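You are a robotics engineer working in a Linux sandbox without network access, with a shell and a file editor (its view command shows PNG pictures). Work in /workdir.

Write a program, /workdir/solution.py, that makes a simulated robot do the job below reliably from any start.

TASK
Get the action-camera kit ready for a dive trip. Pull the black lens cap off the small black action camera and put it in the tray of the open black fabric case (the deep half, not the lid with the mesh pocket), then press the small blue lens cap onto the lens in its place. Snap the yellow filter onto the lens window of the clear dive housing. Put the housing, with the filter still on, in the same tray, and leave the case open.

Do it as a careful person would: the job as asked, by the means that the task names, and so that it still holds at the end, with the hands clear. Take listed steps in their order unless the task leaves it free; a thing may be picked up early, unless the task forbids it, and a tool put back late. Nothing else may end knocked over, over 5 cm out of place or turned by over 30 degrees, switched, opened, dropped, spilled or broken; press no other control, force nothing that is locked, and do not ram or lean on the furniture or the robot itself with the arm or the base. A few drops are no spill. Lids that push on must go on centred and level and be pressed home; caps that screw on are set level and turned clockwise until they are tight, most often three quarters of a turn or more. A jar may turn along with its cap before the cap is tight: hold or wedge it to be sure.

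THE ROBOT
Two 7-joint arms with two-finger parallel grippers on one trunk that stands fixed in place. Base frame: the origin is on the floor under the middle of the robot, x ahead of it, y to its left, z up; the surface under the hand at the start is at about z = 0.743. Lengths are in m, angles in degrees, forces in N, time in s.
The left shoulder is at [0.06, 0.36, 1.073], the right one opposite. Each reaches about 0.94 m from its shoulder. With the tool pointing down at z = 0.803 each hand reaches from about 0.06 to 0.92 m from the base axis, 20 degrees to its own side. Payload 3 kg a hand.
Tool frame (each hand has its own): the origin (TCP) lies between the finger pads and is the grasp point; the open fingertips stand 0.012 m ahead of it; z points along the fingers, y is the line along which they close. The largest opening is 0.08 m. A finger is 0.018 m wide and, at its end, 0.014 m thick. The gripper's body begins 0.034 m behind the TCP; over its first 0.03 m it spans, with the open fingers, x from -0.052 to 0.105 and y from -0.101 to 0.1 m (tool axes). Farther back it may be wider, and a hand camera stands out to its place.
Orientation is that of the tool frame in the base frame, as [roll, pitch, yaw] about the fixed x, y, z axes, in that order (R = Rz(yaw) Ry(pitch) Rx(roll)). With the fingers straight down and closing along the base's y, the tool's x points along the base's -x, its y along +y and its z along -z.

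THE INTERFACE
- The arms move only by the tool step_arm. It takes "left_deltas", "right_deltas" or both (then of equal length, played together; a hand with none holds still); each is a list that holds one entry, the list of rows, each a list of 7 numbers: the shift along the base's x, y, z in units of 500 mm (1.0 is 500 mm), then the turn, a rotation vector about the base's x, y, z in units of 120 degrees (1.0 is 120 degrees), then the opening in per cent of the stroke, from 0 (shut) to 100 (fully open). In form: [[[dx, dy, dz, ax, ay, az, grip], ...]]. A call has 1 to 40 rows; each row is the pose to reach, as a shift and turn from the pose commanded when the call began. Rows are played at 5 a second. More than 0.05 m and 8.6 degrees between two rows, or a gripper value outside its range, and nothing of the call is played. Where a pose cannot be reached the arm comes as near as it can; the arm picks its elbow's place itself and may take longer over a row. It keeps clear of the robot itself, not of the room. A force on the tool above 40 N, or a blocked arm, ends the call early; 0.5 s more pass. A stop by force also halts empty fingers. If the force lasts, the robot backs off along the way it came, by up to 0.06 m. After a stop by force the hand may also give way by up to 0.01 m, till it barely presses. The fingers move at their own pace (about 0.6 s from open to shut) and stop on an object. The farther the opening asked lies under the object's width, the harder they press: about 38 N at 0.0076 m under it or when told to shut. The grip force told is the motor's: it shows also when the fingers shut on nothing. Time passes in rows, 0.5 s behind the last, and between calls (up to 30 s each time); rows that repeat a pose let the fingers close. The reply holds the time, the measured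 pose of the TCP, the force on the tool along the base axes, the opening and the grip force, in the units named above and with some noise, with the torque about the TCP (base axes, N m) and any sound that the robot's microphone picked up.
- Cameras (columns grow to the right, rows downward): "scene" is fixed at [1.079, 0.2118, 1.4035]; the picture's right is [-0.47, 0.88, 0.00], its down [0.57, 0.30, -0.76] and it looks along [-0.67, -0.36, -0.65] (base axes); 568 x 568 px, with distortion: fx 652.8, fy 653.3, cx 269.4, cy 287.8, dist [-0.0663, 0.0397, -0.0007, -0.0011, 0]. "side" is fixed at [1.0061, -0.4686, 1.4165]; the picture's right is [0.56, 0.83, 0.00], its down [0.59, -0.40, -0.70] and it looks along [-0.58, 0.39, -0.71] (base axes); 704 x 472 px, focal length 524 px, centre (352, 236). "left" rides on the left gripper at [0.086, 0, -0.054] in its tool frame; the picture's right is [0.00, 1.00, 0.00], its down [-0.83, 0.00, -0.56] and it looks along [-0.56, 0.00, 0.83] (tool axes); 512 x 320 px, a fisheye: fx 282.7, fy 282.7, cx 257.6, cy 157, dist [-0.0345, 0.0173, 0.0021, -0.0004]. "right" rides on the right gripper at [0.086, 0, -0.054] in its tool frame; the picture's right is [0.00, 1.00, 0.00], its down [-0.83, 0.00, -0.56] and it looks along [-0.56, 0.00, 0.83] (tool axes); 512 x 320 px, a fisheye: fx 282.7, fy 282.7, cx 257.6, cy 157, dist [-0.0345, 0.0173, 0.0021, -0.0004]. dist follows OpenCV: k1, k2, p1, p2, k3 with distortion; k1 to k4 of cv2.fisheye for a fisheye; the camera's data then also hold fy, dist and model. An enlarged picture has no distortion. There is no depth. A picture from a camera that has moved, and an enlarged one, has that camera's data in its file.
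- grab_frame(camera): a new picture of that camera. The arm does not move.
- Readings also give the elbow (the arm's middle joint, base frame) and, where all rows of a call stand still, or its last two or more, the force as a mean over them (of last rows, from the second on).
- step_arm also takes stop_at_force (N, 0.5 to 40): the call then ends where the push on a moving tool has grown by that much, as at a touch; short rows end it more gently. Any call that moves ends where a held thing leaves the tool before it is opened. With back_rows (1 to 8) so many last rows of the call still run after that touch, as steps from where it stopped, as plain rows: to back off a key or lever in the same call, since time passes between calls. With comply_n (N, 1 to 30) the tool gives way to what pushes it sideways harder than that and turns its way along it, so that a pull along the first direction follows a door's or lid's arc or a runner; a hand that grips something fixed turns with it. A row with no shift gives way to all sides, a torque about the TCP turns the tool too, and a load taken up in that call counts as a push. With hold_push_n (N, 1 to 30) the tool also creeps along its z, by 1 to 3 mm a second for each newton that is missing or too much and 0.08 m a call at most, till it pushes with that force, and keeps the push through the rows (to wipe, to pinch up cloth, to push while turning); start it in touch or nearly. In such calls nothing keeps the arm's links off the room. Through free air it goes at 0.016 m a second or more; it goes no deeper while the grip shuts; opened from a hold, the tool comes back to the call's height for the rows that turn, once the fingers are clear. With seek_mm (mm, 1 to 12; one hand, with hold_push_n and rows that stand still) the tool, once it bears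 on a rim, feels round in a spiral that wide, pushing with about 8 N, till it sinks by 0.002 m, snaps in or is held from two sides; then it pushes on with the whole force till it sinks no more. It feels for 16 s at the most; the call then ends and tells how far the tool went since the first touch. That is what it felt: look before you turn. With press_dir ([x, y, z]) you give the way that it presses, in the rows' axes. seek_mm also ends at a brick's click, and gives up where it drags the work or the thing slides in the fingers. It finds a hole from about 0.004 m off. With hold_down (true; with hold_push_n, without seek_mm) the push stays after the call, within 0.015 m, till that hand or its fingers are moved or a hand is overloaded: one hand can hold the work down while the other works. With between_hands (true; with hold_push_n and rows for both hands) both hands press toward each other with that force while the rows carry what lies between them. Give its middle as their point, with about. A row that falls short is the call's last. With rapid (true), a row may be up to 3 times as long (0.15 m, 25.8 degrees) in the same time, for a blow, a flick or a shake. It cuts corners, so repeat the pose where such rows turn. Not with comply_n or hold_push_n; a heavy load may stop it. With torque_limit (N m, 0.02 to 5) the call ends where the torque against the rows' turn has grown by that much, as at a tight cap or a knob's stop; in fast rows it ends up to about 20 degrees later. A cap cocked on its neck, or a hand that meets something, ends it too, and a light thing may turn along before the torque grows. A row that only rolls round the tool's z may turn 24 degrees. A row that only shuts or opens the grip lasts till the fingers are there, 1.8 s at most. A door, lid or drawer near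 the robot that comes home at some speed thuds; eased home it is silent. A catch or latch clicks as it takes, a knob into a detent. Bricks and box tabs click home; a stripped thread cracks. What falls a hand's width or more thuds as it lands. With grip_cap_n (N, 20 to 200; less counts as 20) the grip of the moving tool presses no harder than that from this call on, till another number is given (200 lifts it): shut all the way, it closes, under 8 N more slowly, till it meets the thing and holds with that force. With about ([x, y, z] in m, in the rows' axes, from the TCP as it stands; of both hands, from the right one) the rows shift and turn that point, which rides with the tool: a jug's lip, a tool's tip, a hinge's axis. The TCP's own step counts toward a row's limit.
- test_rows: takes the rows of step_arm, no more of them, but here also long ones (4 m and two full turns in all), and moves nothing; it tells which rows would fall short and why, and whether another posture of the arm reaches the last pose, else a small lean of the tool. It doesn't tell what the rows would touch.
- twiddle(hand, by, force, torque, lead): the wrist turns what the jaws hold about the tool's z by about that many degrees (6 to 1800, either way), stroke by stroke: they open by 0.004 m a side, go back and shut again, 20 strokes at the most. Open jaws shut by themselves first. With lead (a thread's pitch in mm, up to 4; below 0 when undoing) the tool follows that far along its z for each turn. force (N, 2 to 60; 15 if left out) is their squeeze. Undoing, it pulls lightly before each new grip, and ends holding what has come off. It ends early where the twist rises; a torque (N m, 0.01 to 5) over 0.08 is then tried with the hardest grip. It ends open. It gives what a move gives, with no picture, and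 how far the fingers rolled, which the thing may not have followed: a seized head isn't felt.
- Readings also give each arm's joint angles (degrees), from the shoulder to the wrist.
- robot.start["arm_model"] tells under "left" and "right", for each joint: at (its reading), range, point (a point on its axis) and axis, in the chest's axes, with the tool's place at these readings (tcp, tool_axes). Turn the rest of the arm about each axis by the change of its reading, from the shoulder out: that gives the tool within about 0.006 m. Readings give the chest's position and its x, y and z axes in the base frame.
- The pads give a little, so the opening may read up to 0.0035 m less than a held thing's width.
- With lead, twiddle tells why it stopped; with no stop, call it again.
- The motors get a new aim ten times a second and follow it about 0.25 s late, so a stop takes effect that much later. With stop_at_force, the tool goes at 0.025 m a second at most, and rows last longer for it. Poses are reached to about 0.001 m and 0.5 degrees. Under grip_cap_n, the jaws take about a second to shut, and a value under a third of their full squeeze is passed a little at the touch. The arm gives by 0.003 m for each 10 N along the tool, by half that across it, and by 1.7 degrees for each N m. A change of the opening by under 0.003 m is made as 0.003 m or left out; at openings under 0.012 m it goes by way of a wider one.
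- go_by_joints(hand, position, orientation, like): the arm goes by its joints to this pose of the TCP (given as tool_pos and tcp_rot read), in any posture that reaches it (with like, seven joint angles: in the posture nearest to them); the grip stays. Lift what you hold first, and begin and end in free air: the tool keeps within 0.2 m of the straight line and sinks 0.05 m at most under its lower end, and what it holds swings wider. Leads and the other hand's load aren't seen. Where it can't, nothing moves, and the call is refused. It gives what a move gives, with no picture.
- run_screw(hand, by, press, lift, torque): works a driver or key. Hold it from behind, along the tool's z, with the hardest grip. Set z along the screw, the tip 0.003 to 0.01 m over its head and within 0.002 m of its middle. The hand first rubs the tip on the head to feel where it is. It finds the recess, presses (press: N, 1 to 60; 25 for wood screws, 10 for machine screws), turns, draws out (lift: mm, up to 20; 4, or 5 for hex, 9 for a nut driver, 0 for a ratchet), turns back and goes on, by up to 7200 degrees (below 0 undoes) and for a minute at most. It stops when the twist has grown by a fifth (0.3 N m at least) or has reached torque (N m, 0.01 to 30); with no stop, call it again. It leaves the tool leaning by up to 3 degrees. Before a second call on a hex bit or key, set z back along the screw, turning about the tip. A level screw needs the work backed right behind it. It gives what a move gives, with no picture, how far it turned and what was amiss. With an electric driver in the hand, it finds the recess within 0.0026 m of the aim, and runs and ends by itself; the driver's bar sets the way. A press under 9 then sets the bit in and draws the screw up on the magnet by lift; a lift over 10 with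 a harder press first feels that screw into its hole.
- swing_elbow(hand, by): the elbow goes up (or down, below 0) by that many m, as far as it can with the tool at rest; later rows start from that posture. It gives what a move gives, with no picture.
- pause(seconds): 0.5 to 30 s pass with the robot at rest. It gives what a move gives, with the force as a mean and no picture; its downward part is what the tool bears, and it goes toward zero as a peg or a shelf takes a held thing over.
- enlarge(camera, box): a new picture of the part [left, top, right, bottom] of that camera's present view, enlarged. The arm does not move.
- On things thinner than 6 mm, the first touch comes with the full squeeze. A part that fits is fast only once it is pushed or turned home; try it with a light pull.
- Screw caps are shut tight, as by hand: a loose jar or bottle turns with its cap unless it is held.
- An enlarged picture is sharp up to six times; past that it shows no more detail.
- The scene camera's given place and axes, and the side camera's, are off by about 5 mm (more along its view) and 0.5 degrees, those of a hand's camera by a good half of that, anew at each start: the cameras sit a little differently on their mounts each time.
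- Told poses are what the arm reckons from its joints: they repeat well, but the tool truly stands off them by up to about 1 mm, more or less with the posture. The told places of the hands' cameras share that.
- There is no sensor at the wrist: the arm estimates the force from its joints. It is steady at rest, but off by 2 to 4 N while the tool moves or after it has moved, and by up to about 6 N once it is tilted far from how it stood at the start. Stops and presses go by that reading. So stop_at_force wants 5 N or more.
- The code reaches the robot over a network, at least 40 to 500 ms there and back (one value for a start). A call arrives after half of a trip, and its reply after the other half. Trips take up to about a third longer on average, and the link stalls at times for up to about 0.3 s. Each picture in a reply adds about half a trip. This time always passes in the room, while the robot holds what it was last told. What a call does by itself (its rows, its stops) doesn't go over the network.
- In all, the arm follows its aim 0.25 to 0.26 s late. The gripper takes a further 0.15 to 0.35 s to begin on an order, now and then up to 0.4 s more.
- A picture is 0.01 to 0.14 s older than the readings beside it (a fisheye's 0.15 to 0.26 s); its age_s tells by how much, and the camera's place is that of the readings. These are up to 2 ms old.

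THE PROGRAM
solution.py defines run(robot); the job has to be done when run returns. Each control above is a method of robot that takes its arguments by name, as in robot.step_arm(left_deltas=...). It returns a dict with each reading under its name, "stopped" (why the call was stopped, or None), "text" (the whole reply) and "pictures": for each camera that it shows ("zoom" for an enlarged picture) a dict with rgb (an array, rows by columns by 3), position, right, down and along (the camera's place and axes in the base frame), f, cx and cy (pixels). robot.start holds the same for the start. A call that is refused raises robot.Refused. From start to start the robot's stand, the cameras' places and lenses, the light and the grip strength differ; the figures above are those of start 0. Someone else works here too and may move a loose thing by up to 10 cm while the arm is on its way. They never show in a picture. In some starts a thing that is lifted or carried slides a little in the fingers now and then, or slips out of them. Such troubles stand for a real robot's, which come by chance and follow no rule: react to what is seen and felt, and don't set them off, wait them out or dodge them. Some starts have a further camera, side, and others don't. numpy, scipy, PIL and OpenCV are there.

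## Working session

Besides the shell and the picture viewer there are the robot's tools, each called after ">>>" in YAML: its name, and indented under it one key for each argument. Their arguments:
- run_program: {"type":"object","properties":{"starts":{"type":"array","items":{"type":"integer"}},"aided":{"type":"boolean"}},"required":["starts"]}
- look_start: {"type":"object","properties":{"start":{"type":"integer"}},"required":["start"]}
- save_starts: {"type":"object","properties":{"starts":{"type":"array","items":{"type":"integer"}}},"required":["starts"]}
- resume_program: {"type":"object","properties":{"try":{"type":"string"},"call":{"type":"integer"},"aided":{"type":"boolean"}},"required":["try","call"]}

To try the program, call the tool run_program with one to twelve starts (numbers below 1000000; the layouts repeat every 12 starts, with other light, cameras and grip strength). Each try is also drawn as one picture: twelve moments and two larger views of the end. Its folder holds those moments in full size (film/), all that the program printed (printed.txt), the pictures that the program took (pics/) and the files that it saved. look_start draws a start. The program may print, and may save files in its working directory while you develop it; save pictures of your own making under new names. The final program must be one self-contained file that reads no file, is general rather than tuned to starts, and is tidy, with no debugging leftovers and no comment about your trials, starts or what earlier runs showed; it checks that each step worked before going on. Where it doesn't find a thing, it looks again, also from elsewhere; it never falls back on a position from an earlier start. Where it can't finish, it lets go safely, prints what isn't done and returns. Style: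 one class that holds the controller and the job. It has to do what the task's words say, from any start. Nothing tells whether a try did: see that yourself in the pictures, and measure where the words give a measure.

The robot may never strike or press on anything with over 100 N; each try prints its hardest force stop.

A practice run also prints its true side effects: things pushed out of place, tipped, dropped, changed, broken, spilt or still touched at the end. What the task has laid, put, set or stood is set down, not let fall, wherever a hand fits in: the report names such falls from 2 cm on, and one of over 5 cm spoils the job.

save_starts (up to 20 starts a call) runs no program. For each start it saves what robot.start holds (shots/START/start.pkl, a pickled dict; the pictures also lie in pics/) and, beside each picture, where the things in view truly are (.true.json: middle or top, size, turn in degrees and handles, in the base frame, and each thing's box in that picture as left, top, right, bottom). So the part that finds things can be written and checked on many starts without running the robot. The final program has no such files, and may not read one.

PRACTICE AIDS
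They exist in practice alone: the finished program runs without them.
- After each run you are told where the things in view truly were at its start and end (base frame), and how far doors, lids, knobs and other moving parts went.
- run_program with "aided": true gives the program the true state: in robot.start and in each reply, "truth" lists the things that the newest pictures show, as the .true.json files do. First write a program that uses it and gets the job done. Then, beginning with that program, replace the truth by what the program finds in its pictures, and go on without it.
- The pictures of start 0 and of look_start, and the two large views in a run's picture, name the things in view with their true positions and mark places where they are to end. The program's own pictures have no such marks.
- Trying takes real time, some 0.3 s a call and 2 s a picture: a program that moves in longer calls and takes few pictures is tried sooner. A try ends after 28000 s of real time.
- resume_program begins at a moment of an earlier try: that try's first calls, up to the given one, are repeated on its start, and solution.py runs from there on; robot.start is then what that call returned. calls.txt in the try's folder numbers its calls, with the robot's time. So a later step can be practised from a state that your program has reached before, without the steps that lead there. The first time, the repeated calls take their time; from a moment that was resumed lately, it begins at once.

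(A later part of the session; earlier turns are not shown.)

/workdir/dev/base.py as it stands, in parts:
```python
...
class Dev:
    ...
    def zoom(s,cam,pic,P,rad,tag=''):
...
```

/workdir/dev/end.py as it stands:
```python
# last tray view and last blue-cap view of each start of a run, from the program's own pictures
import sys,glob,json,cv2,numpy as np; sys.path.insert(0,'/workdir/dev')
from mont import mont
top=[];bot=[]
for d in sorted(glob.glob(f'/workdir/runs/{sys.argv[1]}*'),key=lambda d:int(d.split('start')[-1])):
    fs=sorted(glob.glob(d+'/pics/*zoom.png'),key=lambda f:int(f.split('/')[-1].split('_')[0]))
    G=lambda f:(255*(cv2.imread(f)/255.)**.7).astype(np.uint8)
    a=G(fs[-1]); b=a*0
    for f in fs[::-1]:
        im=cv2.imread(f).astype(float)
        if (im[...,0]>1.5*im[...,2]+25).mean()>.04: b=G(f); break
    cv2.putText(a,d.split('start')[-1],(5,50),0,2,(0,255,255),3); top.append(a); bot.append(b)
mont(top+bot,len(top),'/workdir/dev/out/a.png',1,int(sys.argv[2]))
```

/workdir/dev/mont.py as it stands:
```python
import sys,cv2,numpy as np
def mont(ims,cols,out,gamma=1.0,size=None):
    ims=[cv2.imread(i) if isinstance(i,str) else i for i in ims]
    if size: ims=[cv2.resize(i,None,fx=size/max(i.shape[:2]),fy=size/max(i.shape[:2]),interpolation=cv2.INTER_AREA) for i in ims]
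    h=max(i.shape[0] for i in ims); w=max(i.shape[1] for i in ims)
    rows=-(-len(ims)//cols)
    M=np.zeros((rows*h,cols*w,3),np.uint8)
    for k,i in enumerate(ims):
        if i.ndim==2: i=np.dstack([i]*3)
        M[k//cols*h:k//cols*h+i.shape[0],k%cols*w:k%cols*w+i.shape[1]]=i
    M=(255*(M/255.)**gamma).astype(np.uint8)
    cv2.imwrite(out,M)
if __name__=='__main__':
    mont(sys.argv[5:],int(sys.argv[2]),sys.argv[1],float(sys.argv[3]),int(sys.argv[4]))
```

```bash
cd /workdir && python3 - <<'EOF'
import glob,re,collections,numpy as np
D=collections.defaultdict(list)
for d in glob.glob('runs/04[57]*'):
    last=None
    for l in open(d+'/log.txt'):
        l=l.strip()
        m=re.match(r'confirm (.*) \d+ (True|False).*agree ([\d.]+)',l)
        if m: D['confirm '+m[1]].append(float(m[3]))
        m=re.match(r'detect (.*?) \[(.*?)\] \(.*\) \[(.*)\]',l)
        if m: last=m[1]; D[('survey ' if ',' in m[2] else 'detect ')+m[1]].append(max(map(float,m[3].split(','))))
        m=re.match(r'support ([\d.]+)',l)
        if m: D['support '+last].append(float(m[1]))
        m=re.match(r'fit (model|filter) \[\d+\] .*agree \[([\d.]+)\]',l)
        if m: D['held '+m[1]].append(float(m[2]))
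        if l.startswith('detect') and 'None' in l: print(d,l[:50])
print('; '.join(f'{k} n{len(v)} {min(v):.2f}/{np.median(v):.2f}' for k,v in sorted(D.items())))
EOF
python3 -m pyflakes solution.py 2>&1 | head -3; awk 'length>120' solution.py | wc -l; cp solution.py dev/out/final_v6.py; cp dev/lib.py dev/out/lib_v6.py; cp dev/job.py dev/out/job_v6.py; grep -c "debug wrapper" solution.py
```

```text
confirm black cap n29 0.44/0.97; confirm blue cap n42 1.00/1.00; confirm camera n28 0.58/0.77; confirm filter n72 0.80/1.00; confirm housing n14 0.79/0.85; detect black cap n32 0.65/0.86; detect blue cap n42 0.86/0.98; detect camera n28 0.84/0.93; detect case n57 0.61/0.71; detect filter n71 0.97/1.00; detect housing n15 0.70/0.77; held filter n184 0.92/1.00; held model n28 0.92/0.98; support black cap n32 0.40/0.79; support blue cap n42 0.86/0.99; support camera n28 0.81/0.91; support case n57 0.55/0.69; support filter n71 0.93/1.00; support housing n15 0.69/0.77; survey blue cap n14 0.77/1.00; survey camera n14 0.88/0.93; survey case n14 0.67/0.74; survey filter n14 1.00/1.00; survey housing n14 0.67/0.78
python3.13: No module named pyflakes
0
0
```

>>> run_program:
  starts: [3001,3002,3003,3004,3005,3006,3007,3008,3009,3010,3011,3012]

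```text
start 3001: the program ran to its end; ended at 379 s after 235 calls; force stops 0; side effects: none; picture: runs/049_start3001/film.png
truly, at the start (base frame, m): action camera middle [0.62, -0.195, 0.761], turned -95.0 degrees; clear dive housing middle [0.596, 0.005, 0.766], turned -92.0 degrees; black storage case tray top [0.751, -0.116, 0.749], turned -82.0 degrees; yellow dive filter middle [0.6, 0.145, 0.749], turned -92.0 degrees; blue storage case zip middle [0.76, 0.276, 0.77], slid to 0.104 (shut 0.104, open 0.0); housing latch middle [0.605, 0.047, 0.757], turned to -0.0 degrees (shut 0.0, open 80.0); blue storage case lid middle [0.83, 0.32, 0.803], turned to -0.0 degrees (shut 0.0, open 180.0); housing record button middle [0.637, 0.02, 0.76], slid to -0.0 (shut 0.0, open 0.003); black lens cap middle [0.612, -0.179, 0.775], turned -95.0 degrees; battery door slide lock middle [0.626, -0.229, 0.769], slid to 0.0 (shut 0.0, open 0.005); camera power button middle [0.627, -0.217, 0.771], slid to -0.0 (shut 0.0, open 0.001); camera battery door middle [0.616, -0.229, 0.757], turned to 0.2 degrees (shut 0.0, open 90.0); housing thumb screw middle [0.566, 0.02, 0.76], turned to 0.0 degrees (shut 0.0, open 180.0); blue lens cap middle [0.51, -0.092, 0.747], turned -92.0 degrees; housing back door middle [0.604, 0.005, 0.746], turned to -0.0 degrees (shut 0.0, open 150.0); clear cloth sleeve middle [0.794, 0.051, 0.745]
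truly, at the end (base frame, m): action camera middle [0.622, -0.198, 0.761], turned -94.0 degrees; clear dive housing middle [0.75, -0.091, 0.771], turned -81.0 degrees; black storage case tray top [0.751, -0.116, 0.749], turned -82.0 degrees; parcel scale tare button middle [0.719, 0.535, 0.763], slid to -0.0 (shut 0.0, open 0.002); thumb screw middle [0.707, -0.365, 0.75], turned -62.0 degrees; camera battery middle [0.765, -0.491, 0.749], turned -117.0 degrees; magenta dive filter middle [0.76, -0.612, 0.749], turned -84.0 degrees; battery door slide lock middle [0.628, -0.232, 0.769], slid to -0.0 (shut 0.0, open 0.005); camera battery middle [0.797, -0.427, 0.749], turned -78.0 degrees; camera battery door middle [0.618, -0.232, 0.757], turned to 0.2 degrees (shut 0.0, open 90.0); parcel scale middle [0.807, 0.587, 0.753], turned -92.0 degrees; camera power button middle [0.629, -0.219, 0.771], slid to -0.0 (shut 0.0, open 0.001); camera record button middle [0.596, -0.213, 0.756], slid to -0.0 (shut 0.0, open 0.001); mount thumb screw middle [0.655, -0.223, 0.76], turned to 0.0 degrees (shut 0.0, open 180.0); blue storage case zip middle [0.76, 0.276, 0.77], slid to 0.104 (shut 0.104, open 0.0); blue storage case lid middle [0.83, 0.32, 0.803], turned to -0.0 degrees (shut 0.0, open 180.0)
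truly, parts that move: blue storage case zip slides from 104 (shut) to 0 (open) mm: 104 at the start, 104 to 104 on the way, 104 at the end; housing latch turns from 0 (shut) to 80 (open) degrees: -0 at the start, -0 to -0 on the way, -0 at the end; blue storage case lid turns from 0 (shut) to 180 (open) degrees: -0 at the start, -0 to -0 on the way, -0 at the end; housing record button slides from 0 (shut) to 3 (open) mm: -0 at the start, -0 to -0 on the way, -0 at the end; battery door slide lock slides from 0 (shut) to 5 (open) mm: 0 at the start, 0 to 0 on the way, -0 at the end; camera power button slides from 0 (shut) to 1 (open) mm: -0 at the start, -0 to -0 on the way, -0 at the end; camera battery door turns from 0 (shut) to 90 (open) degrees: 0.2 at the start, 0.2 to 0.2 on the way, 0.2 at the end; housing thumb screw turns from 0 (shut) to 180 (open) degrees: 0 at the start, 0 to 0 on the way, 0 at the end

start 3002: the program ran to its end; ended at 461 s after 269 calls; force stops 0; side effects: none; picture: runs/049_start3002/film.png
truly, at the start (base frame, m): action camera middle [0.66, -0.129, 0.748], turned -88.0 degrees; clear dive housing middle [0.612, 0.067, 0.754], turned -85.0 degrees; black storage case tray top [0.781, -0.034, 0.736], turned -75.0 degrees; yellow dive filter middle [0.598, 0.206, 0.736], turned -85.0 degrees; blue storage case zip middle [0.741, 0.356, 0.758], slid to 0.104 (shut 0.104, open 0.0); housing latch middle [0.616, 0.109, 0.745], turned to -0.0 degrees (shut 0.0, open 80.0); camera power button middle [0.671, -0.149, 0.759], slid to -0.0 (shut 0.0, open 0.001); camera battery door middle [0.661, -0.163, 0.745], turned to 0.2 degrees (shut 0.0, open 90.0); housing thumb screw middle [0.581, 0.078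, 0.747], turned to 0.0 degrees (shut 0.0, open 180.0); blue storage case lid middle [0.805, 0.409, 0.791], turned to -0.0 degrees (shut 0.0, open 180.0); black lens cap middle [0.651, -0.114, 0.762], turned -88.0 degrees; mount thumb screw middle [0.696, -0.151, 0.748], turned to 0.0 degrees (shut 0.0, open 180.0); housing buckle middle [0.572, 0.053, 0.747], turned to 0.0 degrees (shut 0.0, open -50.0); thumb screw middle [0.768, -0.287, 0.738], turned -55.0 degrees; tilting camera mount middle [0.693, -0.128, 0.748], turned -88.0 degrees; housing back door middle [0.62, 0.068, 0.733], turned to -0.0 degrees (shut 0.0, open 150.0)
truly, at the end (base frame, m): action camera middle [0.663, -0.131, 0.748], turned -87.0 degrees; clear dive housing middle [0.778, -0.009, 0.759], turned -75.0 degrees; black storage case tray top [0.781, -0.034, 0.736], turned -75.0 degrees; parcel scale tare button middle [0.668, 0.608, 0.75], slid to -0.0 (shut 0.0, open 0.002); blue storage case lid middle [0.805, 0.409, 0.791], turned to -0.0 degrees (shut 0.0, open 180.0); parcel scale middle [0.749, 0.671, 0.74], turned -85.0 degrees; blue storage case middle [0.805, 0.409, 0.749], turned -89.0 degrees; thumb screw middle [0.768, -0.287, 0.738], turned -55.0 degrees; magenta dive filter middle [0.851, -0.525, 0.736], turned -77.0 degrees; camera battery middle [0.842, -0.404, 0.737], turned -110.0 degrees; camera battery door middle [0.664, -0.165, 0.745], turned to 0.2 degrees (shut 0.0, open 90.0); camera record button middle [0.64, -0.149, 0.744], slid to -0.0 (shut 0.0, open 0.001); camera power button middle [0.673, -0.151, 0.759], slid to -0.0 (shut 0.0, open 0.001); camera battery middle [0.865, -0.336, 0.737], turned -71.0 degrees; mount thumb screw middle [0.699, -0.152,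 0.748], turned to 0.0 degrees (shut 0.0, open 180.0); blue lens cap middle [0.653, -0.116, 0.762], turned -87.0 degrees
truly, parts that move: blue storage case zip slides from 104 (shut) to 0 (open) mm: 104 at the start, 104 to 104 on the way, 104 at the end; housing latch turns from 0 (shut) to 80 (open) degrees: -0 at the start, -0 to -0 on the way, -0 at the end; camera power button slides from 0 (shut) to 1 (open) mm: -0 at the start, -0 to -0 on the way, -0 at the end; camera battery door turns from 0 (shut) to 90 (open) degrees: 0.2 at the start, 0.2 to 0.2 on the way, 0.2 at the end; housing thumb screw turns from 0 (shut) to 180 (open) degrees: 0 at the start, 0 to 0 on the way, 0 at the end; blue storage case lid turns from 0 (shut) to 180 (open) degrees: -0 at the start, -0 to -0 on the way, -0 at the end; mount thumb screw turns from 0 (shut) to 180 (open) degrees: 0 at the start, 0 to 0 on the way, 0 at the end; housing buckle turns from 0 (shut) to -50 (open) degrees: 0 at the start, 0 to 0 on the way, -0 at the end

start 3003: the program ran to its end; ended at 562 s after 285 calls; force stops 0; side effects: none; picture: runs/049_start3003/film.png
truly, at the start (base frame, m): action camera middle [0.619, -0.254, 0.748], turned -97.0 degrees; clear dive housing middle [0.602, -0.053, 0.753], turned -94.0 degrees; black storage case tray top [0.753, -0.179, 0.736], turned -84.0 degrees; housing thumb screw middle [0.573, -0.037, 0.747], turned to 0.0 degrees (shut 0.0, open 180.0); yellow dive filter middle [0.61, 0.087, 0.736], turned -94.0 degrees; housing buckle middle [0.56, -0.061, 0.747], turned to 0.0 degrees (shut 0.0, open -50.0); housing latch middle [0.613, -0.012, 0.744], turned to -0.0 degrees (shut 0.0, open 80.0); black lens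 cap middle [0.612, -0.238, 0.762], turned -97.0 degrees; camera power button middle [0.625, -0.276, 0.759], slid to -0.0 (shut 0.0, open 0.001); camera record button middle [0.593, -0.268, 0.743], slid to -0.0 (shut 0.0, open 0.001); camera battery door middle [0.614, -0.288, 0.745], turned to 0.2 degrees (shut 0.0, open 90.0); housing record button middle [0.643, -0.039, 0.747], slid to -0.0 (shut 0.0, open 0.003); housing back door middle [0.61, -0.054, 0.733], turned to -0.0 degrees (shut 0.0, open 150.0); blue lens cap middle [0.513, -0.147, 0.734], turned -94.0 degrees; tilting camera mount middle [0.651, -0.258, 0.747], turned -97.0 degrees; mount thumb screw middle [0.651, -0.281, 0.747], turned to 0.0 degrees (shut 0.0, open 180.0)
truly, at the end (base frame, m): action camera middle [0.622, -0.256, 0.748], turned -97.0 degrees; clear dive housing middle [0.753, -0.153, 0.759], turned -84.0 degrees; black storage case tray top [0.753, -0.179, 0.736], turned -84.0 degrees; thumb screw middle [0.7, -0.427, 0.738], turned -64.0 degrees; parcel scale tare button middle [0.743, 0.473, 0.75], slid to -0.0 (shut 0.0, open 0.002); camera battery door middle [0.617, -0.291, 0.745], turned to 0.2 degrees (shut 0.0, open 90.0); camera power button middle [0.629, -0.278, 0.759], slid to -0.0 (shut 0.0, open 0.001); camera battery middle [0.754, -0.554, 0.736], turned -119.0 degrees; camera record button middle [0.596, -0.27, 0.743], slid to -0.0 (shut 0.0, open 0.001); mount thumb screw middle [0.654, -0.284, 0.747], turned to 0.0 degrees (shut 0.0, open 180.0); camera battery middle [0.788, -0.491, 0.736], turned -80.0 degrees; blue lens cap middle [0.615, -0.24, 0.762], turned -97.0 degrees; tilting camera mount middle [0.654, -0.26, 0.747], turned -97.0 degrees; mount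 buckle middle [0.669, -0.264, 0.748], turned to 0.1 degrees (shut 0.0, open 50.0); fitted adhesive base middle [0.675, -0.263, 0.749], turned -100.0 degrees; magenta dive filter middle [0.745, -0.675, 0.736], turned -86.0 degrees
truly, parts that move: housing thumb screw turns from 0 (shut) to 180 (open) degrees: 0 at the start, 0 to 0 on the way, 0 at the end; housing buckle turns from 0 (shut) to -50 (open) degrees: 0 at the start, 0 to 0 on the way, 0 at the end; housing latch turns from 0 (shut) to 80 (open) degrees: -0 at the start, -0 to -0 on the way, -0 at the end; camera power button slides from 0 (shut) to 1 (open) mm: -0 at the start, -0 to -0 on the way, -0 at the end; camera record button slides from 0 (shut) to 1 (open) mm: -0 at the start, -0 to -0 on the way, -0 at the end; camera battery door turns from 0 (shut) to 90 (open) degrees: 0.2 at the start, 0.2 to 0.2 on the way, 0.2 at the end; housing record button slides from 0 (shut) to 3 (open) mm: -0 at the start, -0 to -0 on the way, -0 at the end; housing back door turns from 0 (shut) to 150 (open) degrees: -0 at the start, -0 to 0.1 on the way, -0 at the end

start 3004: the program ran to its end; ended at 446 s after 251 calls; force stops 0; side effects: none; picture: runs/049_start3004/film.png
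truly, at the start (base frame, m): action camera middle [0.644, -0.105, 0.751], turned -88.0 degrees; clear dive housing middle [0.594, 0.09, 0.756], turned -85.0 degrees; black storage case tray top [0.763, -0.01, 0.739], turned -74.0 degrees; blue storage case zip middle [0.721, 0.38, 0.76], slid to 0.104 (shut 0.104, open 0.0); yellow dive filter middle [0.579, 0.229, 0.739], turned -85.0 degrees; blue storage case lid middle [0.784, 0.433, 0.793], turned to -0.0 degrees (shut 0.0, open 180.0); camera power button middle [0.654, -0.126, 0.761], slid to -0.0 (shut 0.0, open 0.001); camera battery door middle [0.645, -0.14, 0.747], turned to 0.2 degrees (shut 0.0, open 90.0); thumb screw middle [0.752, -0.262, 0.74], turned -55.0 degrees; camera record button middle [0.62, -0.123, 0.746], slid to -0.0 (shut 0.0, open 0.001); mount thumb screw middle [0.68, -0.127, 0.75], turned to 0.0 degrees (shut 0.0, open 180.0); black lens cap middle [0.634, -0.09, 0.765], turned -88.0 degrees; housing latch middle [0.598, 0.132, 0.747], turned to -0.0 degrees (shut 0.0, open 80.0); blue storage case middle [0.784, 0.433, 0.752], turned -89.0 degrees; tilting camera mount middle [0.676, -0.104, 0.75], turned -88.0 degrees; mount buckle middle [0.691, -0.105, 0.751], turned to 0.0 degrees (shut 0.0, open 50.0)
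truly, at the end (base frame, m): action camera middle [0.647, -0.108, 0.751], turned -87.0 degrees; clear dive housing middle [0.761, 0.015, 0.762], turned -75.0 degrees; black storage case tray top [0.763, -0.01, 0.739], turned -74.0 degrees; parcel scale tare button middle [0.646, 0.632, 0.753], slid to -0.0 (shut 0.0, open 0.002); blue storage case zip middle [0.721, 0.38, 0.76], slid to 0.104 (shut 0.104, open 0.0); blue storage case lid middle [0.784, 0.433, 0.793], turned to -0.0 degrees (shut 0.0, open 180.0); blue storage case middle [0.784, 0.433, 0.752], turned -89.0 degrees; parcel scale middle [0.727, 0.695, 0.743], turned -85.0 degrees; magenta dive filter middle [0.837, -0.5, 0.739], turned -77.0 degrees; camera battery middle [0.827, -0.379, 0.739], turned -110.0 degrees; thumb screw middle [0.752, -0.262, 0.74], turned -55.0 degrees; camera battery middle [0.849, -0.312, 0.739], turned -71.0 degrees; camera battery door middle [0.648, -0.142, 0.747], turned to 0.2 degrees (shut 0.0, open 90.0); camera power button middle [0.657, -0.128, 0.761], slid to -0.0 (shut 0.0, open 0.001); camera record button middle [0.624, -0.126, 0.746], slid to -0.0 (shut 0.0, open 0.001)
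truly, parts that move: blue storage case zip slides from 104 (shut) to 0 (open) mm: 104 at the start, 104 to 104 on the way, 104 at the end; blue storage case lid turns from 0 (shut) to 180 (open) degrees: -0 at the start, -0 to -0 on the way, -0 at the end; camera power button slides from 0 (shut) to 1 (open) mm: -0 at the start, -0 to -0 on the way, -0 at the end; camera battery door turns from 0 (shut) to 90 (open) degrees: 0.2 at the start, 0.2 to 0.2 on the way, 0.2 at the end; camera record button slides from 0 (shut) to 1 (open) mm: -0 at the start, -0 to -0 on the way, -0 at the end; mount thumb screw turns from 0 (shut) to 180 (open) degrees: 0 at the start, 0 to 0 on the way, 0 at the end; housing latch turns from 0 (shut) to 80 (open) degrees: -0 at the start, -0 to -0 on the way, 0 at the end; mount buckle turns from 0 (shut) to 50 (open) degrees: 0 at the start, 0 to 0.1 on the way, 0.1 at the end

start 3005: the program ran to its end; ended at 459 s after 249 calls; force stops 0; side effects: none; picture: runs/049_start3005/film.png
truly, at the start (base frame, m): action camera middle [0.676, -0.094, 0.75], turned -88.0 degrees; clear dive housing middle [0.628, 0.102, 0.756], turned -85.0 degrees; black storage case tray top [0.796, 0.001, 0.738], turned -75.0 degrees; battery door slide lock middle [0.686, -0.127, 0.759], slid to 0.0 (shut 0.0, open 0.005); camera power button middle [0.686, -0.114, 0.761], slid to -0.0 (shut 0.0, open 0.001); black lens cap middle [0.666, -0.078, 0.764], turned -88.0 degrees; camera battery door middle [0.676, -0.128, 0.747], turned to 0.2 degrees (shut 0.0, open 90.0); mount thumb screw middle [0.711, -0.116, 0.75], turned to 0.0 degrees (shut 0.0, open 180.0); camera record button middle [0.652, -0.111, 0.746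], slid to -0.0 (shut 0.0, open 0.001); yellow dive filter middle [0.615, 0.242, 0.738], turned -85.0 degrees; tilting camera mount middle [0.708, -0.093, 0.749], turned -88.0 degrees; mount buckle middle [0.723, -0.094, 0.751], turned to 0.0 degrees (shut 0.0, open 50.0); fitted adhesive base middle [0.73, -0.092, 0.751], turned -91.0 degrees; housing latch middle [0.632, 0.145, 0.746], turned to -0.0 degrees (shut 0.0, open 80.0); thumb screw middle [0.782, -0.252, 0.74], turned -55.0 degrees; housing thumb screw middle [0.597, 0.114, 0.749], turned to 0.0 degrees (shut 0.0, open 180.0)
truly, at the end (base frame, m): action camera middle [0.677, -0.096, 0.75], turned -87.0 degrees; clear dive housing middle [0.794, 0.026, 0.761], turned -75.0 degrees; black storage case tray top [0.796, 0.001, 0.738], turned -75.0 degrees; parcel scale tare button middle [0.686, 0.644, 0.752], slid to -0.0 (shut 0.0, open 0.002); blue storage case zip middle [0.758, 0.391, 0.759], slid to 0.104 (shut 0.104, open 0.0); blue storage case lid middle [0.823, 0.443, 0.792], turned to -0.0 degrees (shut 0.0, open 180.0); blue storage case middle [0.822, 0.443, 0.751], turned -89.0 degrees; parcel scale middle [0.768, 0.705, 0.742], turned -85.0 degrees; magenta dive filter middle [0.865, -0.49, 0.738], turned -77.0 degrees; camera battery middle [0.855, -0.369, 0.739], turned -110.0 degrees; thumb screw middle [0.782, -0.252, 0.74], turned -55.0 degrees; battery door slide lock middle [0.688, -0.129, 0.759], slid to -0.0 (shut 0.0, open 0.005); camera battery door middle [0.679, -0.131, 0.747], turned to 0.2 degrees (shut 0.0, open 90.0)
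truly, parts that move: battery door slide lock slides from 0 (shut) to 5 (open) mm: 0 at the start, 0 to 0 on the way, -0 at the end; camera power button slides from 0 (shut) to 1 (open) mm: -0 at the start, -0 to -0 on the way, -0 at the end; camera battery door turns from 0 (shut) to 90 (open) degrees: 0.2 at the start, 0.2 to 0.2 on the way, 0.2 at the end; mount thumb screw turns from 0 (shut) to 180 (open) degrees: 0 at the start, 0 to 0 on the way, 0 at the end; camera record button slides from 0 (shut) to 1 (open) mm: -0 at the start, -0 to -0 on the way, -0 at the end; mount buckle turns from 0 (shut) to 50 (open) degrees: 0 at the start, 0 to 0.1 on the way, 0.1 at the end; housing latch turns from 0 (shut) to 80 (open) degrees: -0 at the start, -0 to -0 on the way, -0 at the end; housing thumb screw turns from 0 (shut) to 180 (open) degrees: 0 at the start, 0 to 0 on the way, 0 at the end

start 3006: the program ran to its end; ended at 407 s after 230 calls; force stops 0; side effects: none; picture: runs/049_start3006/film.png
truly, at the start (base frame, m): action camera middle [0.619, -0.26, 0.749], turned -98.0 degrees; clear dive housing middle [0.603, -0.059, 0.755], turned -95.0 degrees; black storage case tray top [0.753, -0.186, 0.737], turned -84.0 degrees; housing thumb screw middle [0.575, -0.043, 0.748], turned to 0.0 degrees (shut 0.0, open 180.0); black lens cap middle [0.612, -0.243, 0.763], turned -98.0 degrees; camera record button middle [0.593, -0.274, 0.744], slid to -0.0 (shut 0.0, open 0.001); housing buckle middle [0.562, -0.066, 0.748], turned to 0.0 degrees (shut 0.0, open -50.0); yellow dive filter middle [0.613, 0.081, 0.737], turned -95.0 degrees; camera power button middle [0.625, -0.282, 0.76], slid to -0.0 (shut 0.0, open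 0.001); housing latch middle [0.615, -0.018, 0.745], turned to -0.0 degrees (shut 0.0, open 80.0); camera battery door middle [0.614, -0.294, 0.746], turned to 0.2 degrees (shut 0.0, open 90.0); blue lens cap middle [0.513, -0.152, 0.736], turned -95.0 degrees; housing back door middle [0.611, -0.059, 0.734], turned to -0.0 degrees (shut 0.0, open 150.0); mount thumb screw middle [0.651, -0.287, 0.749], turned to 0.0 degrees (shut 0.0, open 180.0); tilting camera mount middle [0.651, -0.264, 0.748], turned -98.0 degrees; mount buckle middle [0.666, -0.268, 0.749], turned to 0.0 degrees (shut 0.0, open 50.0)
truly, at the end (base frame, m): action camera middle [0.62, -0.261, 0.749], turned -95.0 degrees; clear dive housing middle [0.755, -0.161, 0.76], turned -84.0 degrees; black storage case tray top [0.753, -0.186, 0.737], turned -84.0 degrees; thumb screw middle [0.699, -0.433, 0.739], turned -65.0 degrees; parcel scale tare button middle [0.748, 0.466, 0.751], slid to -0.0 (shut 0.0, open 0.002); camera battery door middle [0.616, -0.295, 0.746], turned to 0.2 degrees (shut 0.0, open 90.0); camera power button middle [0.628, -0.283, 0.76], slid to -0.0 (shut 0.0, open 0.001); camera battery middle [0.752, -0.561, 0.737], turned -120.0 degrees; camera record button middle [0.595, -0.276, 0.744], slid to -0.0 (shut 0.0, open 0.001); mount thumb screw middle [0.653, -0.287, 0.749], turned to 0.0 degrees (shut 0.0, open 180.0); blue lens cap middle [0.613, -0.245, 0.763], turned -96.0 degrees; camera battery middle [0.786, -0.499, 0.737], turned -81.0 degrees; tilting camera mount middle [0.652, -0.264, 0.748], turned -95.0 degrees; mount buckle middle [0.667, -0.267, 0.749], turned to 0.1 degrees (shut 0.0, open 50.0); fitted adhesive base middle [0.674, -0.266, 0.75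], turned -98.0 degrees; magenta dive filter middle [0.741, -0.682, 0.737], turned -87.0 degrees
truly, parts that move: housing thumb screw turns from 0 (shut) to 180 (open) degrees: 0 at the start, 0 to 0 on the way, 0 at the end; camera record button slides from 0 (shut) to 1 (open) mm: -0 at the start, -0 to -0 on the way, -0 at the end; housing buckle turns from 0 (shut) to -50 (open) degrees: 0 at the start, 0 to 0 on the way, -0 at the end; camera power button slides from 0 (shut) to 1 (open) mm: -0 at the start, -0 to -0 on the way, -0 at the end; housing latch turns from 0 (shut) to 80 (open) degrees: -0 at the start, -0 to -0 on the way, 0 at the end; camera battery door turns from 0 (shut) to 90 (open) degrees: 0.2 at the start, 0.2 to 0.2 on the way, 0.2 at the end; housing back door turns from 0 (shut) to 150 (open) degrees: -0 at the start, -0 to 0.1 on the way, -0 at the end; mount thumb screw turns from 0 (shut) to 180 (open) degrees: 0 at the start, 0 to 0 on the way, 0 at the end

start 3007: the program ran to its end; ended at 438 s after 260 calls; force stops 0; side effects: none; picture: runs/049_start3007/film.png
truly, at the start (base frame, m): action camera middle [0.623, -0.159, 0.752], turned -91.0 degrees; clear dive housing middle [0.583, 0.038, 0.758], turned -88.0 degrees; black storage case tray top [0.747, -0.069, 0.74], turned -77.0 degrees; yellow dive filter middle [0.575, 0.179, 0.74], turned -88.0 degrees; housing latch middle [0.589, 0.081, 0.748], turned to -0.0 degrees (shut 0.0, open 80.0); housing thumb screw middle [0.552, 0.051, 0.751], turned to 0.0 degrees (shut 0.0, open 180.0); housing buckle middle [0.543, 0.026, 0.751], turned to 0.0 degrees (shut 0.0, open -50.0); housing record button middle [0.622, 0.057, 0.751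], slid to -0.0 (shut 0.0, open 0.003); housing back door middle [0.591, 0.039, 0.737], turned to -0.0 degrees (shut 0.0, open 150.0); battery door slide lock middle [0.632, -0.192, 0.761], slid to 0.0 (shut 0.0, open 0.005); camera power button middle [0.632, -0.18, 0.763], slid to -0.0 (shut 0.0, open 0.001); black storage case zip middle [0.674, -0.032, 0.762], slid to 0.0 (shut 0.104, open 0.0); camera record button middle [0.599, -0.176, 0.747], slid to -0.0 (shut 0.0, open 0.001); black lens cap middle [0.614, -0.143, 0.766], turned -91.0 degrees; camera battery door middle [0.622, -0.193, 0.749], turned to 0.2 degrees (shut 0.0, open 90.0); blue lens cap middle [0.505, -0.065, 0.739], turned -88.0 degrees
truly, at the end (base frame, m): action camera middle [0.626, -0.161, 0.752], turned -90.0 degrees; clear dive housing middle [0.745, -0.044, 0.763], turned -77.0 degrees; black storage case tray top [0.748, -0.069, 0.74], turned -77.0 degrees; parcel scale tare button middle [0.662, 0.577, 0.754], slid to -0.0 (shut 0.0, open 0.002); blue storage case zip middle [0.724, 0.322, 0.761], slid to 0.104 (shut 0.104, open 0.0); blue storage case lid middle [0.791, 0.372, 0.794], turned to -0.0 degrees (shut 0.0, open 180.0); parcel scale middle [0.746, 0.636, 0.744], turned -88.0 degrees; thumb screw middle [0.723, -0.321, 0.742], turned -58.0 degrees; camera battery middle [0.792, -0.442, 0.74], turned -113.0 degrees; magenta dive filter middle [0.796, -0.563, 0.74], turned -80.0 degrees; blue storage case middle [0.79, 0.372, 0.753], turned -92.0 degrees; camera battery middle [0.818, -0.375, 0.74], turned -74.0 degrees; battery door slide lock middle [0.635, -0.195, 0.761], slid to -0.0 (shut 0.0, open 0.005); camera battery door middle [0.625, -0.196, 0.749], turned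 to 0.2 degrees (shut 0.0, open 90.0); camera power button middle [0.635, -0.182, 0.763], slid to -0.0 (shut 0.0, open 0.001); camera record button middle [0.602, -0.179, 0.747], slid to -0.0 (shut 0.0, open 0.001)
truly, parts that move: housing latch turns from 0 (shut) to 80 (open) degrees: -0 at the start, -0 to -0 on the way, -0 at the end; housing thumb screw turns from 0 (shut) to 180 (open) degrees: 0 at the start, 0 to 0 on the way, 0 at the end; housing buckle turns from 0 (shut) to -50 (open) degrees: 0 at the start, 0 to 0 on the way, 0 at the end; housing record button slides from 0 (shut) to 3 (open) mm: -0 at the start, -0 to -0 on the way, -0 at the end; housing back door turns from 0 (shut) to 150 (open) degrees: -0 at the start, -0 to 0.1 on the way, -0 at the end; battery door slide lock slides from 0 (shut) to 5 (open) mm: 0 at the start, 0 to 0 on the way, -0 at the end; camera power button slides from 0 (shut) to 1 (open) mm: -0 at the start, -0 to -0 on the way, -0 at the end; black storage case zip slides from 104 (shut) to 0 (open) mm: 0 at the start, 0 to 0 on the way, 0 at the end

start 3008: the program ran to its end; ended at 600 s after 330 calls; force stops 0; side effects: none; picture: runs/049_start3008/film.png
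truly, at the start (base frame, m): action camera middle [0.668, -0.078, 0.754], turned -87.0 degrees; clear dive housing middle [0.616, 0.116, 0.759], turned -84.0 degrees; black storage case tray top [0.787, 0.019, 0.742], turned -74.0 degrees; camera power button middle [0.679, -0.099, 0.764], slid to -0.0 (shut 0.0, open 0.001); black lens cap middle [0.659, -0.063, 0.768], turned -87.0 degrees; camera record button middle [0.645, -0.097, 0.749], slid to -0.0 (shut 0.0, open 0.001); camera battery door middle [0.669, -0.113, 0.75], turned to 0.2 degrees (shut 0.0, open 90.0); mount thumb screw middle [0.704, -0.1, 0.753], turned to 0.0 degrees (shut 0.0, open 180.0); tilting camera mount middle [0.7, -0.077, 0.753], turned -87.0 degrees; mount buckle middle [0.716, -0.077, 0.754], turned to 0.0 degrees (shut 0.0, open 50.0); fitted adhesive base middle [0.722, -0.075, 0.755], turned -90.0 degrees; blue lens cap middle [0.545, 0.008, 0.74], turned -84.0 degrees; thumb screw middle [0.778, -0.234, 0.743], turned -54.0 degrees; yellow dive filter middle [0.6, 0.256, 0.742], turned -84.0 degrees; black storage case zip middle [0.711, 0.051, 0.763], slid to 0.0 (shut 0.104, open 0.0); housing thumb screw middle [0.585, 0.127, 0.753], turned to 0.0 degrees (shut 0.0, open 180.0)
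truly, at the end (base frame, m): action camera middle [0.671, -0.081, 0.754], turned -87.0 degrees; clear dive housing middle [0.784, 0.044, 0.765], turned -74.0 degrees; black storage case tray top [0.787, 0.018, 0.742], turned -74.0 degrees; parcel scale tare button middle [0.662, 0.659, 0.756], slid to -0.0 (shut 0.0, open 0.002); blue storage case lid middle [0.803, 0.462, 0.796], turned to -0.0 degrees (shut 0.0, open 180.0); blue storage case middle [0.802, 0.462, 0.755], turned -88.0 degrees; parcel scale middle [0.742, 0.722, 0.746], turned -84.0 degrees; magenta dive filter middle [0.866, -0.471, 0.742], turned -76.0 degrees; camera battery middle [0.854, -0.35, 0.742], turned -109.0 degrees; thumb screw middle [0.778, -0.234, 0.743], turned -54.0 degrees
truly, parts that move: camera power button slides from 0 (shut) to 1 (open) mm: -0 at the start, -0 to -0 on the way, -0 at the end; camera record button slides from 0 (shut) to 1 (open) mm: -0 at the start, -0 to -0 on the way, -0 at the end; camera battery door turns from 0 (shut) to 90 (open) degrees: 0.2 at the start, 0.2 to 0.2 on the way, 0.2 at the end; mount thumb screw turns from 0 (shut) to 180 (open) degrees: 0 at the start, 0 to 0 on the way, 0 at the end; mount buckle turns from 0 (shut) to 50 (open) degrees: 0 at the start, 0 to 0.1 on the way, 0.1 at the end; black storage case zip slides from 104 (shut) to 0 (open) mm: 0 at the start, 0 to 0 on the way, 0 at the end; housing thumb screw turns from 0 (shut) to 180 (open) degrees: 0 at the start, 0 to 0 on the way, 0 at the end; housing latch turns from 0 (shut) to 80 (open) degrees: -0 at the start, -0 to -0 on the way, -0 at the end

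start 3009: the program ran to its end; ended at 361 s after 233 calls; force stops 0; side effects: none; picture: runs/049_start3009/film.png
truly, at the start (base frame, m): action camera middle [0.616, -0.244, 0.749], turned -97.0 degrees; clear dive housing middle [0.6, -0.044, 0.754], turned -94.0 degrees; black storage case tray top [0.75, -0.17, 0.737], turned -84.0 degrees; housing thumb screw middle [0.571, -0.027, 0.748], turned to 0.0 degrees (shut 0.0, open 180.0); housing buckle middle [0.558, -0.051, 0.748], turned to 0.0 degrees (shut 0.0, open -50.0); yellow dive filter middle [0.609, 0.097, 0.737], turned -94.0 degrees; housing latch middle [0.611, -0.002, 0.745], turned to -0.0 degrees (shut 0.0, open 80.0); housing back door middle [0.608, -0.044, 0.734], turned to -0.0 degrees (shut 0.0, open 150.0); black lens cap middle [0.609, -0.228, 0.763], turned -97.0 degrees; camera record button middle [0.59, -0.258, 0.744], slid to -0.0 (shut 0.0, open 0.001); camera power button middle [0.623, -0.266, 0.759], slid to -0.0 (shut 0.0, open 0.001); blue lens cap middle [0.51, -0.137, 0.735], turned -94.0 degrees; camera battery door middle [0.611, -0.278, 0.745], turned to 0.2 degrees (shut 0.0, open 90.0); mount thumb screw middle [0.648, -0.272, 0.748], turned to 0.0 degrees (shut 0.0, open 180.0); tilting camera mount middle [0.648, -0.249, 0.748], turned -97.0 degrees; mount buckle middle [0.663, -0.252, 0.749], turned to 0.0 degrees (shut 0.0, open 50.0)
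truly, at the end (base frame, m): action camera middle [0.619, -0.247, 0.749], turned -97.0 degrees; clear dive housing middle [0.751, -0.146, 0.759], turned -84.0 degrees; black storage case tray top [0.75, -0.17, 0.737], turned -84.0 degrees; thumb screw middle [0.697, -0.418, 0.738], turned -64.0 degrees; parcel scale tare button middle [0.743, 0.482, 0.751], slid to -0.0 (shut 0.0, open 0.002); camera battery middle [0.75, -0.545, 0.737], turned -119.0 degrees; camera battery door middle [0.615, -0.282, 0.745], turned to 0.2 degrees (shut 0.0, open 90.0); camera power button middle [0.626, -0.269, 0.759], slid to -0.0 (shut 0.0, open 0.001); camera record button middle [0.593, -0.262, 0.744], slid to -0.0 (shut 0.0, open 0.001); mount thumb screw middle [0.651, -0.274, 0.748], turned to 0.0 degrees (shut 0.0, open 180.0); camera battery middle [0.784, -0.482, 0.737], turned -80.0 degrees; blue lens cap middle [0.612, -0.231, 0.763], turned -97.0 degrees; magenta dive filter middle [0.74, -0.666, 0.737], turned -86.0 degrees; tilting camera mount middle [0.651, -0.251, 0.748], turned -97.0 degrees; mount buckle middle [0.666, -0.254, 0.749], turned to 0.1 degrees (shut 0.0, open 50.0); fitted adhesive base middle [0.673, -0.254, 0.75], turned -100.0 degrees
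truly, parts that move: housing thumb screw turns from 0 (shut) to 180 (open) degrees: 0 at the start, 0 to 0 on the way, 0 at the end; housing buckle turns from 0 (shut) to -50 (open) degrees: 0 at the start, 0 to 0 on the way, 0 at the end; housing latch turns from 0 (shut) to 80 (open) degrees: -0 at the start, -0 to -0 on the way, -0 at the end; housing back door turns from 0 (shut) to 150 (open) degrees: -0 at the start, -0 to 0.1 on the way, -0 at the end; camera record button slides from 0 (shut) to 1 (open) mm: -0 at the start, -0 to -0 on the way, -0 at the end; camera power button slides from 0 (shut) to 1 (open) mm: -0 at the start, -0 to -0 on the way, -0 at the end; camera battery door turns from 0 (shut) to 90 (open) degrees: 0.2 at the start, 0.2 to 0.2 on the way, 0.2 at the end; mount thumb screw turns from 0 (shut) to 180 (open) degrees: 0 at the start, 0 to 0 on the way, 0 at the end

start 3010: the program ran to its end; ended at 513 s after 288 calls; force stops 0; side effects: none; picture: runs/049_start3010/film.png
truly, at the start (base frame, m): action camera middle [0.639, -0.112, 0.754], turned -86.0 degrees; clear dive housing middle [0.584, 0.081, 0.759], turned -83.0 degrees; black storage case tray top [0.756, -0.013, 0.742], turned -73.0 degrees; yellow dive filter middle [0.565, 0.22, 0.742], turned -83.0 degrees; blue storage case zip middle [0.702, 0.375, 0.763], slid to 0.104 (shut 0.104, open 0.0); housing latch middle [0.587, 0.124, 0.75], turned to -0.0 degrees (shut 0.0, open 80.0); housing record button middle [0.621, 0.103, 0.753], slid to -0.0 (shut 0.0, open 0.003); housing thumb screw middle [0.552, 0.092, 0.753], turned to 0.0 degrees (shut 0.0, open 180.0); blue storage case lid middle [0.765, 0.43, 0.796], turned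 to -0.0 degrees (shut 0.0, open 180.0); housing back door middle [0.592, 0.082, 0.739], turned to -0.0 degrees (shut 0.0, open 150.0); housing buckle middle [0.545, 0.066, 0.753], turned to 0.0 degrees (shut 0.0, open -50.0); clear cloth sleeve middle [0.772, 0.158, 0.738]; grey lens cloth middle [0.772, 0.153, 0.738], its own corners [[0.714, 0.216, 0.737], [0.724, 0.082, 0.741], [0.83, 0.09, 0.739], [0.82, 0.224, 0.737]], 100% lying open; blue storage case middle [0.764, 0.43, 0.755], turned -87.0 degrees; camera power button middle [0.65, -0.133, 0.765], slid to -0.0 (shut 0.0, open 0.001); camera record button middle [0.617, -0.131, 0.749], slid to -0.0 (shut 0.0, open 0.001)
truly, at the end (base frame, m): action camera middle [0.641, -0.115, 0.754], turned -85.0 degrees; clear dive housing middle [0.755, 0.012, 0.765], turned -73.0 degrees; black storage case tray top [0.757, -0.014, 0.742], turned -73.0 degrees; parcel scale tare button middle [0.621, 0.625, 0.756], slid to -0.0 (shut 0.0, open 0.002); blue storage case zip middle [0.702, 0.375, 0.763], slid to 0.104 (shut 0.104, open 0.0); blue storage case lid middle [0.765, 0.43, 0.796], turned to -0.0 degrees (shut 0.0, open 180.0); blue storage case middle [0.764, 0.43, 0.755], turned -87.0 degrees; parcel scale middle [0.699, 0.69, 0.746], turned -83.0 degrees; magenta dive filter middle [0.844, -0.501, 0.742], turned -75.0 degrees; camera battery middle [0.83, -0.381, 0.742], turned -108.0 degrees; thumb screw middle [0.752, -0.266, 0.744], turned -53.0 degrees; camera battery door middle [0.644, -0.149, 0.751], turned to 0.2 degrees (shut 0.0, open 90.0); camera battery middle [0.851, -0.313, 0.742], turned -69.0 degrees; camera power button middle [0.653, -0.135, 0.765], slid to -0.0 (shut 0.0, open 0.001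); camera record button middle [0.619, -0.134, 0.749], slid to -0.0 (shut 0.0, open 0.001); mount thumb screw middle [0.678, -0.134, 0.753], turned to 0.0 degrees (shut 0.0, open 180.0)
truly, parts that move: blue storage case zip slides from 104 (shut) to 0 (open) mm: 104 at the start, 104 to 104 on the way, 104 at the end; housing latch turns from 0 (shut) to 80 (open) degrees: -0 at the start, -0 to -0 on the way, -0 at the end; housing record button slides from 0 (shut) to 3 (open) mm: -0 at the start, -0 to -0 on the way, -0 at the end; housing thumb screw turns from 0 (shut) to 180 (open) degrees: 0 at the start, 0 to 0 on the way, 0 at the end; blue storage case lid turns from 0 (shut) to 180 (open) degrees: -0 at the start, -0 to -0 on the way, -0 at the end; housing back door turns from 0 (shut) to 150 (open) degrees: -0 at the start, -0 to 0.1 on the way, -0 at the end; housing buckle turns from 0 (shut) to -50 (open) degrees: 0 at the start, 0 to 0 on the way, 0 at the end; camera power button slides from 0 (shut) to 1 (open) mm: -0 at the start, -0 to -0 on the way, -0 at the end

start 3011: the program ran to its end; ended at 495 s after 251 calls; force stops 0; side effects: none; picture: runs/049_start3011/film.png
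truly, at the start (base frame, m): action camera middle [0.698, -0.086, 0.748], turned -87.0 degrees; clear dive housing middle [0.646, 0.108, 0.753], turned -84.0 degrees; black storage case tray top [0.817, 0.011, 0.736], turned -74.0 degrees; yellow dive filter middle [0.629, 0.247, 0.736], turned -84.0 degrees; housing thumb screw middle [0.614, 0.119, 0.747], turned to 0.0 degrees (shut 0.0, open 180.0); housing latch middle [0.649, 0.151, 0.744], turned to -0.0 degrees (shut 0.0, open 80.0); housing buckle middle [0.606, 0.093, 0.747], turned to 0.0 degrees (shut 0.0, open -50.0); black lens cap middle [0.689, -0.071, 0.762], turned -87.0 degrees; camera power button middle [0.709, -0.107, 0.758], slid to -0.0 (shut 0.0, open 0.001); housing record button middle [0.684, 0.129, 0.747], slid to -0.0 (shut 0.0, open 0.003); camera battery door middle [0.7, -0.121, 0.744], turned to 0.2 degrees (shut 0.0, open 90.0); housing back door middle [0.654, 0.109, 0.732], turned to -0.0 degrees (shut 0.0, open 150.0); mount thumb screw middle [0.735, -0.107, 0.747], turned to 0.0 degrees (shut 0.0, open 180.0); tilting camera mount middle [0.731, -0.085, 0.747], turned -87.0 degrees; mount buckle middle [0.746, -0.085, 0.748], turned to 0.0 degrees (shut 0.0, open 50.0); blue lens cap middle [0.575, 0.0, 0.734], turned -84.0 degrees
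truly, at the end (base frame, m): action camera middle [0.703, -0.089, 0.748], turned -87.0 degrees; clear dive housing middle [0.817, 0.038, 0.758], turned -74.0 degrees; black storage case tray top [0.816, 0.01, 0.736], turned -74.0 degrees; parcel scale tare button middle [0.69, 0.651, 0.75], slid to -0.0 (shut 0.0, open 0.002); blue storage case lid middle [0.831, 0.454, 0.79], turned to -0.0 degrees (shut 0.0, open 180.0); blue storage case middle [0.831, 0.454, 0.748], turned -88.0 degrees; parcel scale middle [0.77, 0.715, 0.74], turned -84.0 degrees; magenta dive filter middle [0.898, -0.478, 0.736], turned -76.0 degrees; camera battery middle [0.885, -0.357, 0.736], turned -109.0 degrees; thumb screw middle [0.809, -0.242, 0.737], turned -54.0 degrees
truly, parts that move: housing thumb screw turns from 0 (shut) to 180 (open) degrees: 0 at the start, 0 to 0 on the way, 0 at the end; housing latch turns from 0 (shut) to 80 (open) degrees: -0 at the start, -0 to -0 on the way, -0 at the end; housing buckle turns from 0 (shut) to -50 (open) degrees: 0 at the start, 0 to 0 on the way, 0 at the end; camera power button slides from 0 (shut) to 1 (open) mm: -0 at the start, -0 to -0 on the way, -0 at the end; housing record button slides from 0 (shut) to 3 (open) mm: -0 at the start, -0 to -0 on the way, -0 at the end; camera battery door turns from 0 (shut) to 90 (open) degrees: 0.2 at the start, 0.2 to 0.2 on the way, 0.2 at the end; housing back door turns from 0 (shut) to 150 (open) degrees: -0 at the start, -0 to 0.1 on the way, -0 at the end; mount thumb screw turns from 0 (shut) to 180 (open) degrees: 0 at the start, 0 to 0 on the way, 0 at the end

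start 3012: the program ran to its end; ended at 469 s after 228 calls; force stops 0; side effects: none; picture: runs/049_start3012/film.png
truly, at the start (base frame, m): action camera middle [0.616, -0.221, 0.763], turned -95.0 degrees; clear dive housing middle [0.59, -0.021, 0.768], turned -92.0 degrees; black storage case tray top [0.746, -0.141, 0.751], turned -82.0 degrees; blue storage case zip middle [0.753, 0.251, 0.772], slid to 0.104 (shut 0.104, open 0.0); yellow dive filter middle [0.593, 0.119, 0.751], turned -92.0 degrees; housing latch middle [0.6, 0.021, 0.759], turned to -0.0 degrees (shut 0.0, open 80.0); blue storage case lid middle [0.823, 0.296, 0.805], turned to -0.0 degrees (shut 0.0, open 180.0); housing record button middle [0.631, -0.005, 0.762], slid to -0.0 (shut 0.0, open 0.003); housing thumb screw middle [0.561, -0.006, 0.762], turned to 0.0 degrees (shut 0.0, open 180.0); clear cloth sleeve middle [0.788, 0.026, 0.747]; grey lens cloth middle [0.787, 0.021, 0.747], its own corners [[0.74, 0.092, 0.746], [0.729, -0.042, 0.749], [0.835, -0.05, 0.748], [0.845, 0.083, 0.746]], 100% lying open; housing back door middle [0.598, -0.021, 0.747], turned to -0.0 degrees (shut 0.0, open 150.0); black lens cap middle [0.608, -0.205, 0.777], turned -95.0 degrees; blue storage case middle [0.822, 0.296, 0.763], turned -96.0 degrees; camera record button middle [0.59, -0.236, 0.758], slid to -0.0 (shut 0.0, open 0.001); housing buckle middle [0.549, -0.03, 0.762], turned to 0.0 degrees (shut 0.0, open -50.0)
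truly, at the end (base frame, m): action camera middle [0.619, -0.223, 0.763], turned -95.0 degrees; clear dive housing middle [0.748, -0.117, 0.773], turned -82.0 degrees; black storage case tray top [0.746, -0.141, 0.751], turned -82.0 degrees; parcel scale tare button middle [0.71, 0.51, 0.765], slid to -0.0 (shut 0.0, open 0.002); thumb screw middle [0.703, -0.391, 0.752], turned -62.0 degrees; camera battery middle [0.763, -0.516, 0.751], turned -117.0 degrees; camera battery door middle [0.616, -0.257, 0.759], turned to 0.2 degrees (shut 0.0, open 90.0); camera power button middle [0.627, -0.245, 0.773], slid to -0.0 (shut 0.0, open 0.001); magenta dive filter middle [0.758, -0.637, 0.751], turned -84.0 degrees; camera battery middle [0.794, -0.451, 0.751], turned -78.0 degrees; parcel scale middle [0.798, 0.562, 0.755], turned -92.0 degrees; camera record button middle [0.594, -0.238, 0.758], slid to -0.0 (shut 0.0, open 0.001); mount thumb screw middle [0.652, -0.249, 0.762], turned to 0.0 degrees (shut 0.0, open 180.0); blue lens cap middle [0.612, -0.207, 0.777], turned -95.0 degrees; tilting camera mount middle [0.651, -0.226, 0.762], turned -95.0 degrees; mount buckle middle [0.666, -0.228, 0.763], turned to 0.1 degrees (shut 0.0, open 50.0)
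truly, parts that move: blue storage case zip slides from 104 (shut) to 0 (open) mm: 104 at the start, 104 to 104 on the way, 104 at the end; housing latch turns from 0 (shut) to 80 (open) degrees: -0 at the start, -0 to -0 on the way, -0 at the end; blue storage case lid turns from 0 (shut) to 180 (open) degrees: -0 at the start, -0 to -0 on the way, -0 at the end; housing record button slides from 0 (shut) to 3 (open) mm: -0 at the start, -0 to -0 on the way, -0 at the end; housing thumb screw turns from 0 (shut) to 180 (open) degrees: 0 at the start, 0 to 0 on the way, 0 at the end; housing back door turns from 0 (shut) to 150 (open) degrees: -0 at the start, -0 to 0.1 on the way, -0 at the end; camera record button slides from 0 (shut) to 1 (open) mm: -0 at the start, -0 to -0 on the way, -0 at the end; housing buckle turns from 0 (shut) to -50 (open) degrees: 0 at the start, 0 to 0 on the way, 0 at the end
```

```bash
cd /workdir; for d in runs/049_*; do echo -n "${d#*start}:$(ls $d/pics | grep -c zoom.png)z/$(grep -c pause $d/calls.txt)p/[$(cat $d/printed.txt)] "; done; echo; python3 dev/end.py 049 140; python3 - <<'EOF'
import sys,glob,cv2,numpy as np; sys.path.insert(0,'dev')
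from mont import mont
ims=[]
for d in sorted(glob.glob('runs/049_*')):
    fs=sorted(glob.glob(d+'/pics/*zoom.png'),key=lambda f:int(f.split('/')[-1].split('_')[0]))
    for i in range(24,len(fs)):
        im=cv2.imread(fs[i]).astype(float); h,w=im.shape[:2]; c=im[h//2-40:h//2+40,w//2-40:w//2+40]
        if (c[...,0]>1.4*c[...,2]+10).mean()>.8: break
    ims.append((255*(cv2.imread(fs[i-2])/255.)**.5).astype(np.uint8))
mont(ims,12,'dev/out/c.png',1,140)
a,c=cv2.imread('dev/out/a.png'),cv2.imread('dev/out/c.png'); cv2.imwrite('dev/out/a.png',np.vstack([a,c]))
EOF
```

```text
3001:62z/0p/[] 3002:62z/0p/[] 3003:78z/4p/[] 3004:62z/0p/[] 3005:62z/0p/[] 3006:62z/0p/[] 3007:62z/0p/[] 3008:79z/1p/[] 3009:62z/0p/[] 3010:68z/1p/[] 3011:62z/0p/[] 3012:62z/0p/[] 
```

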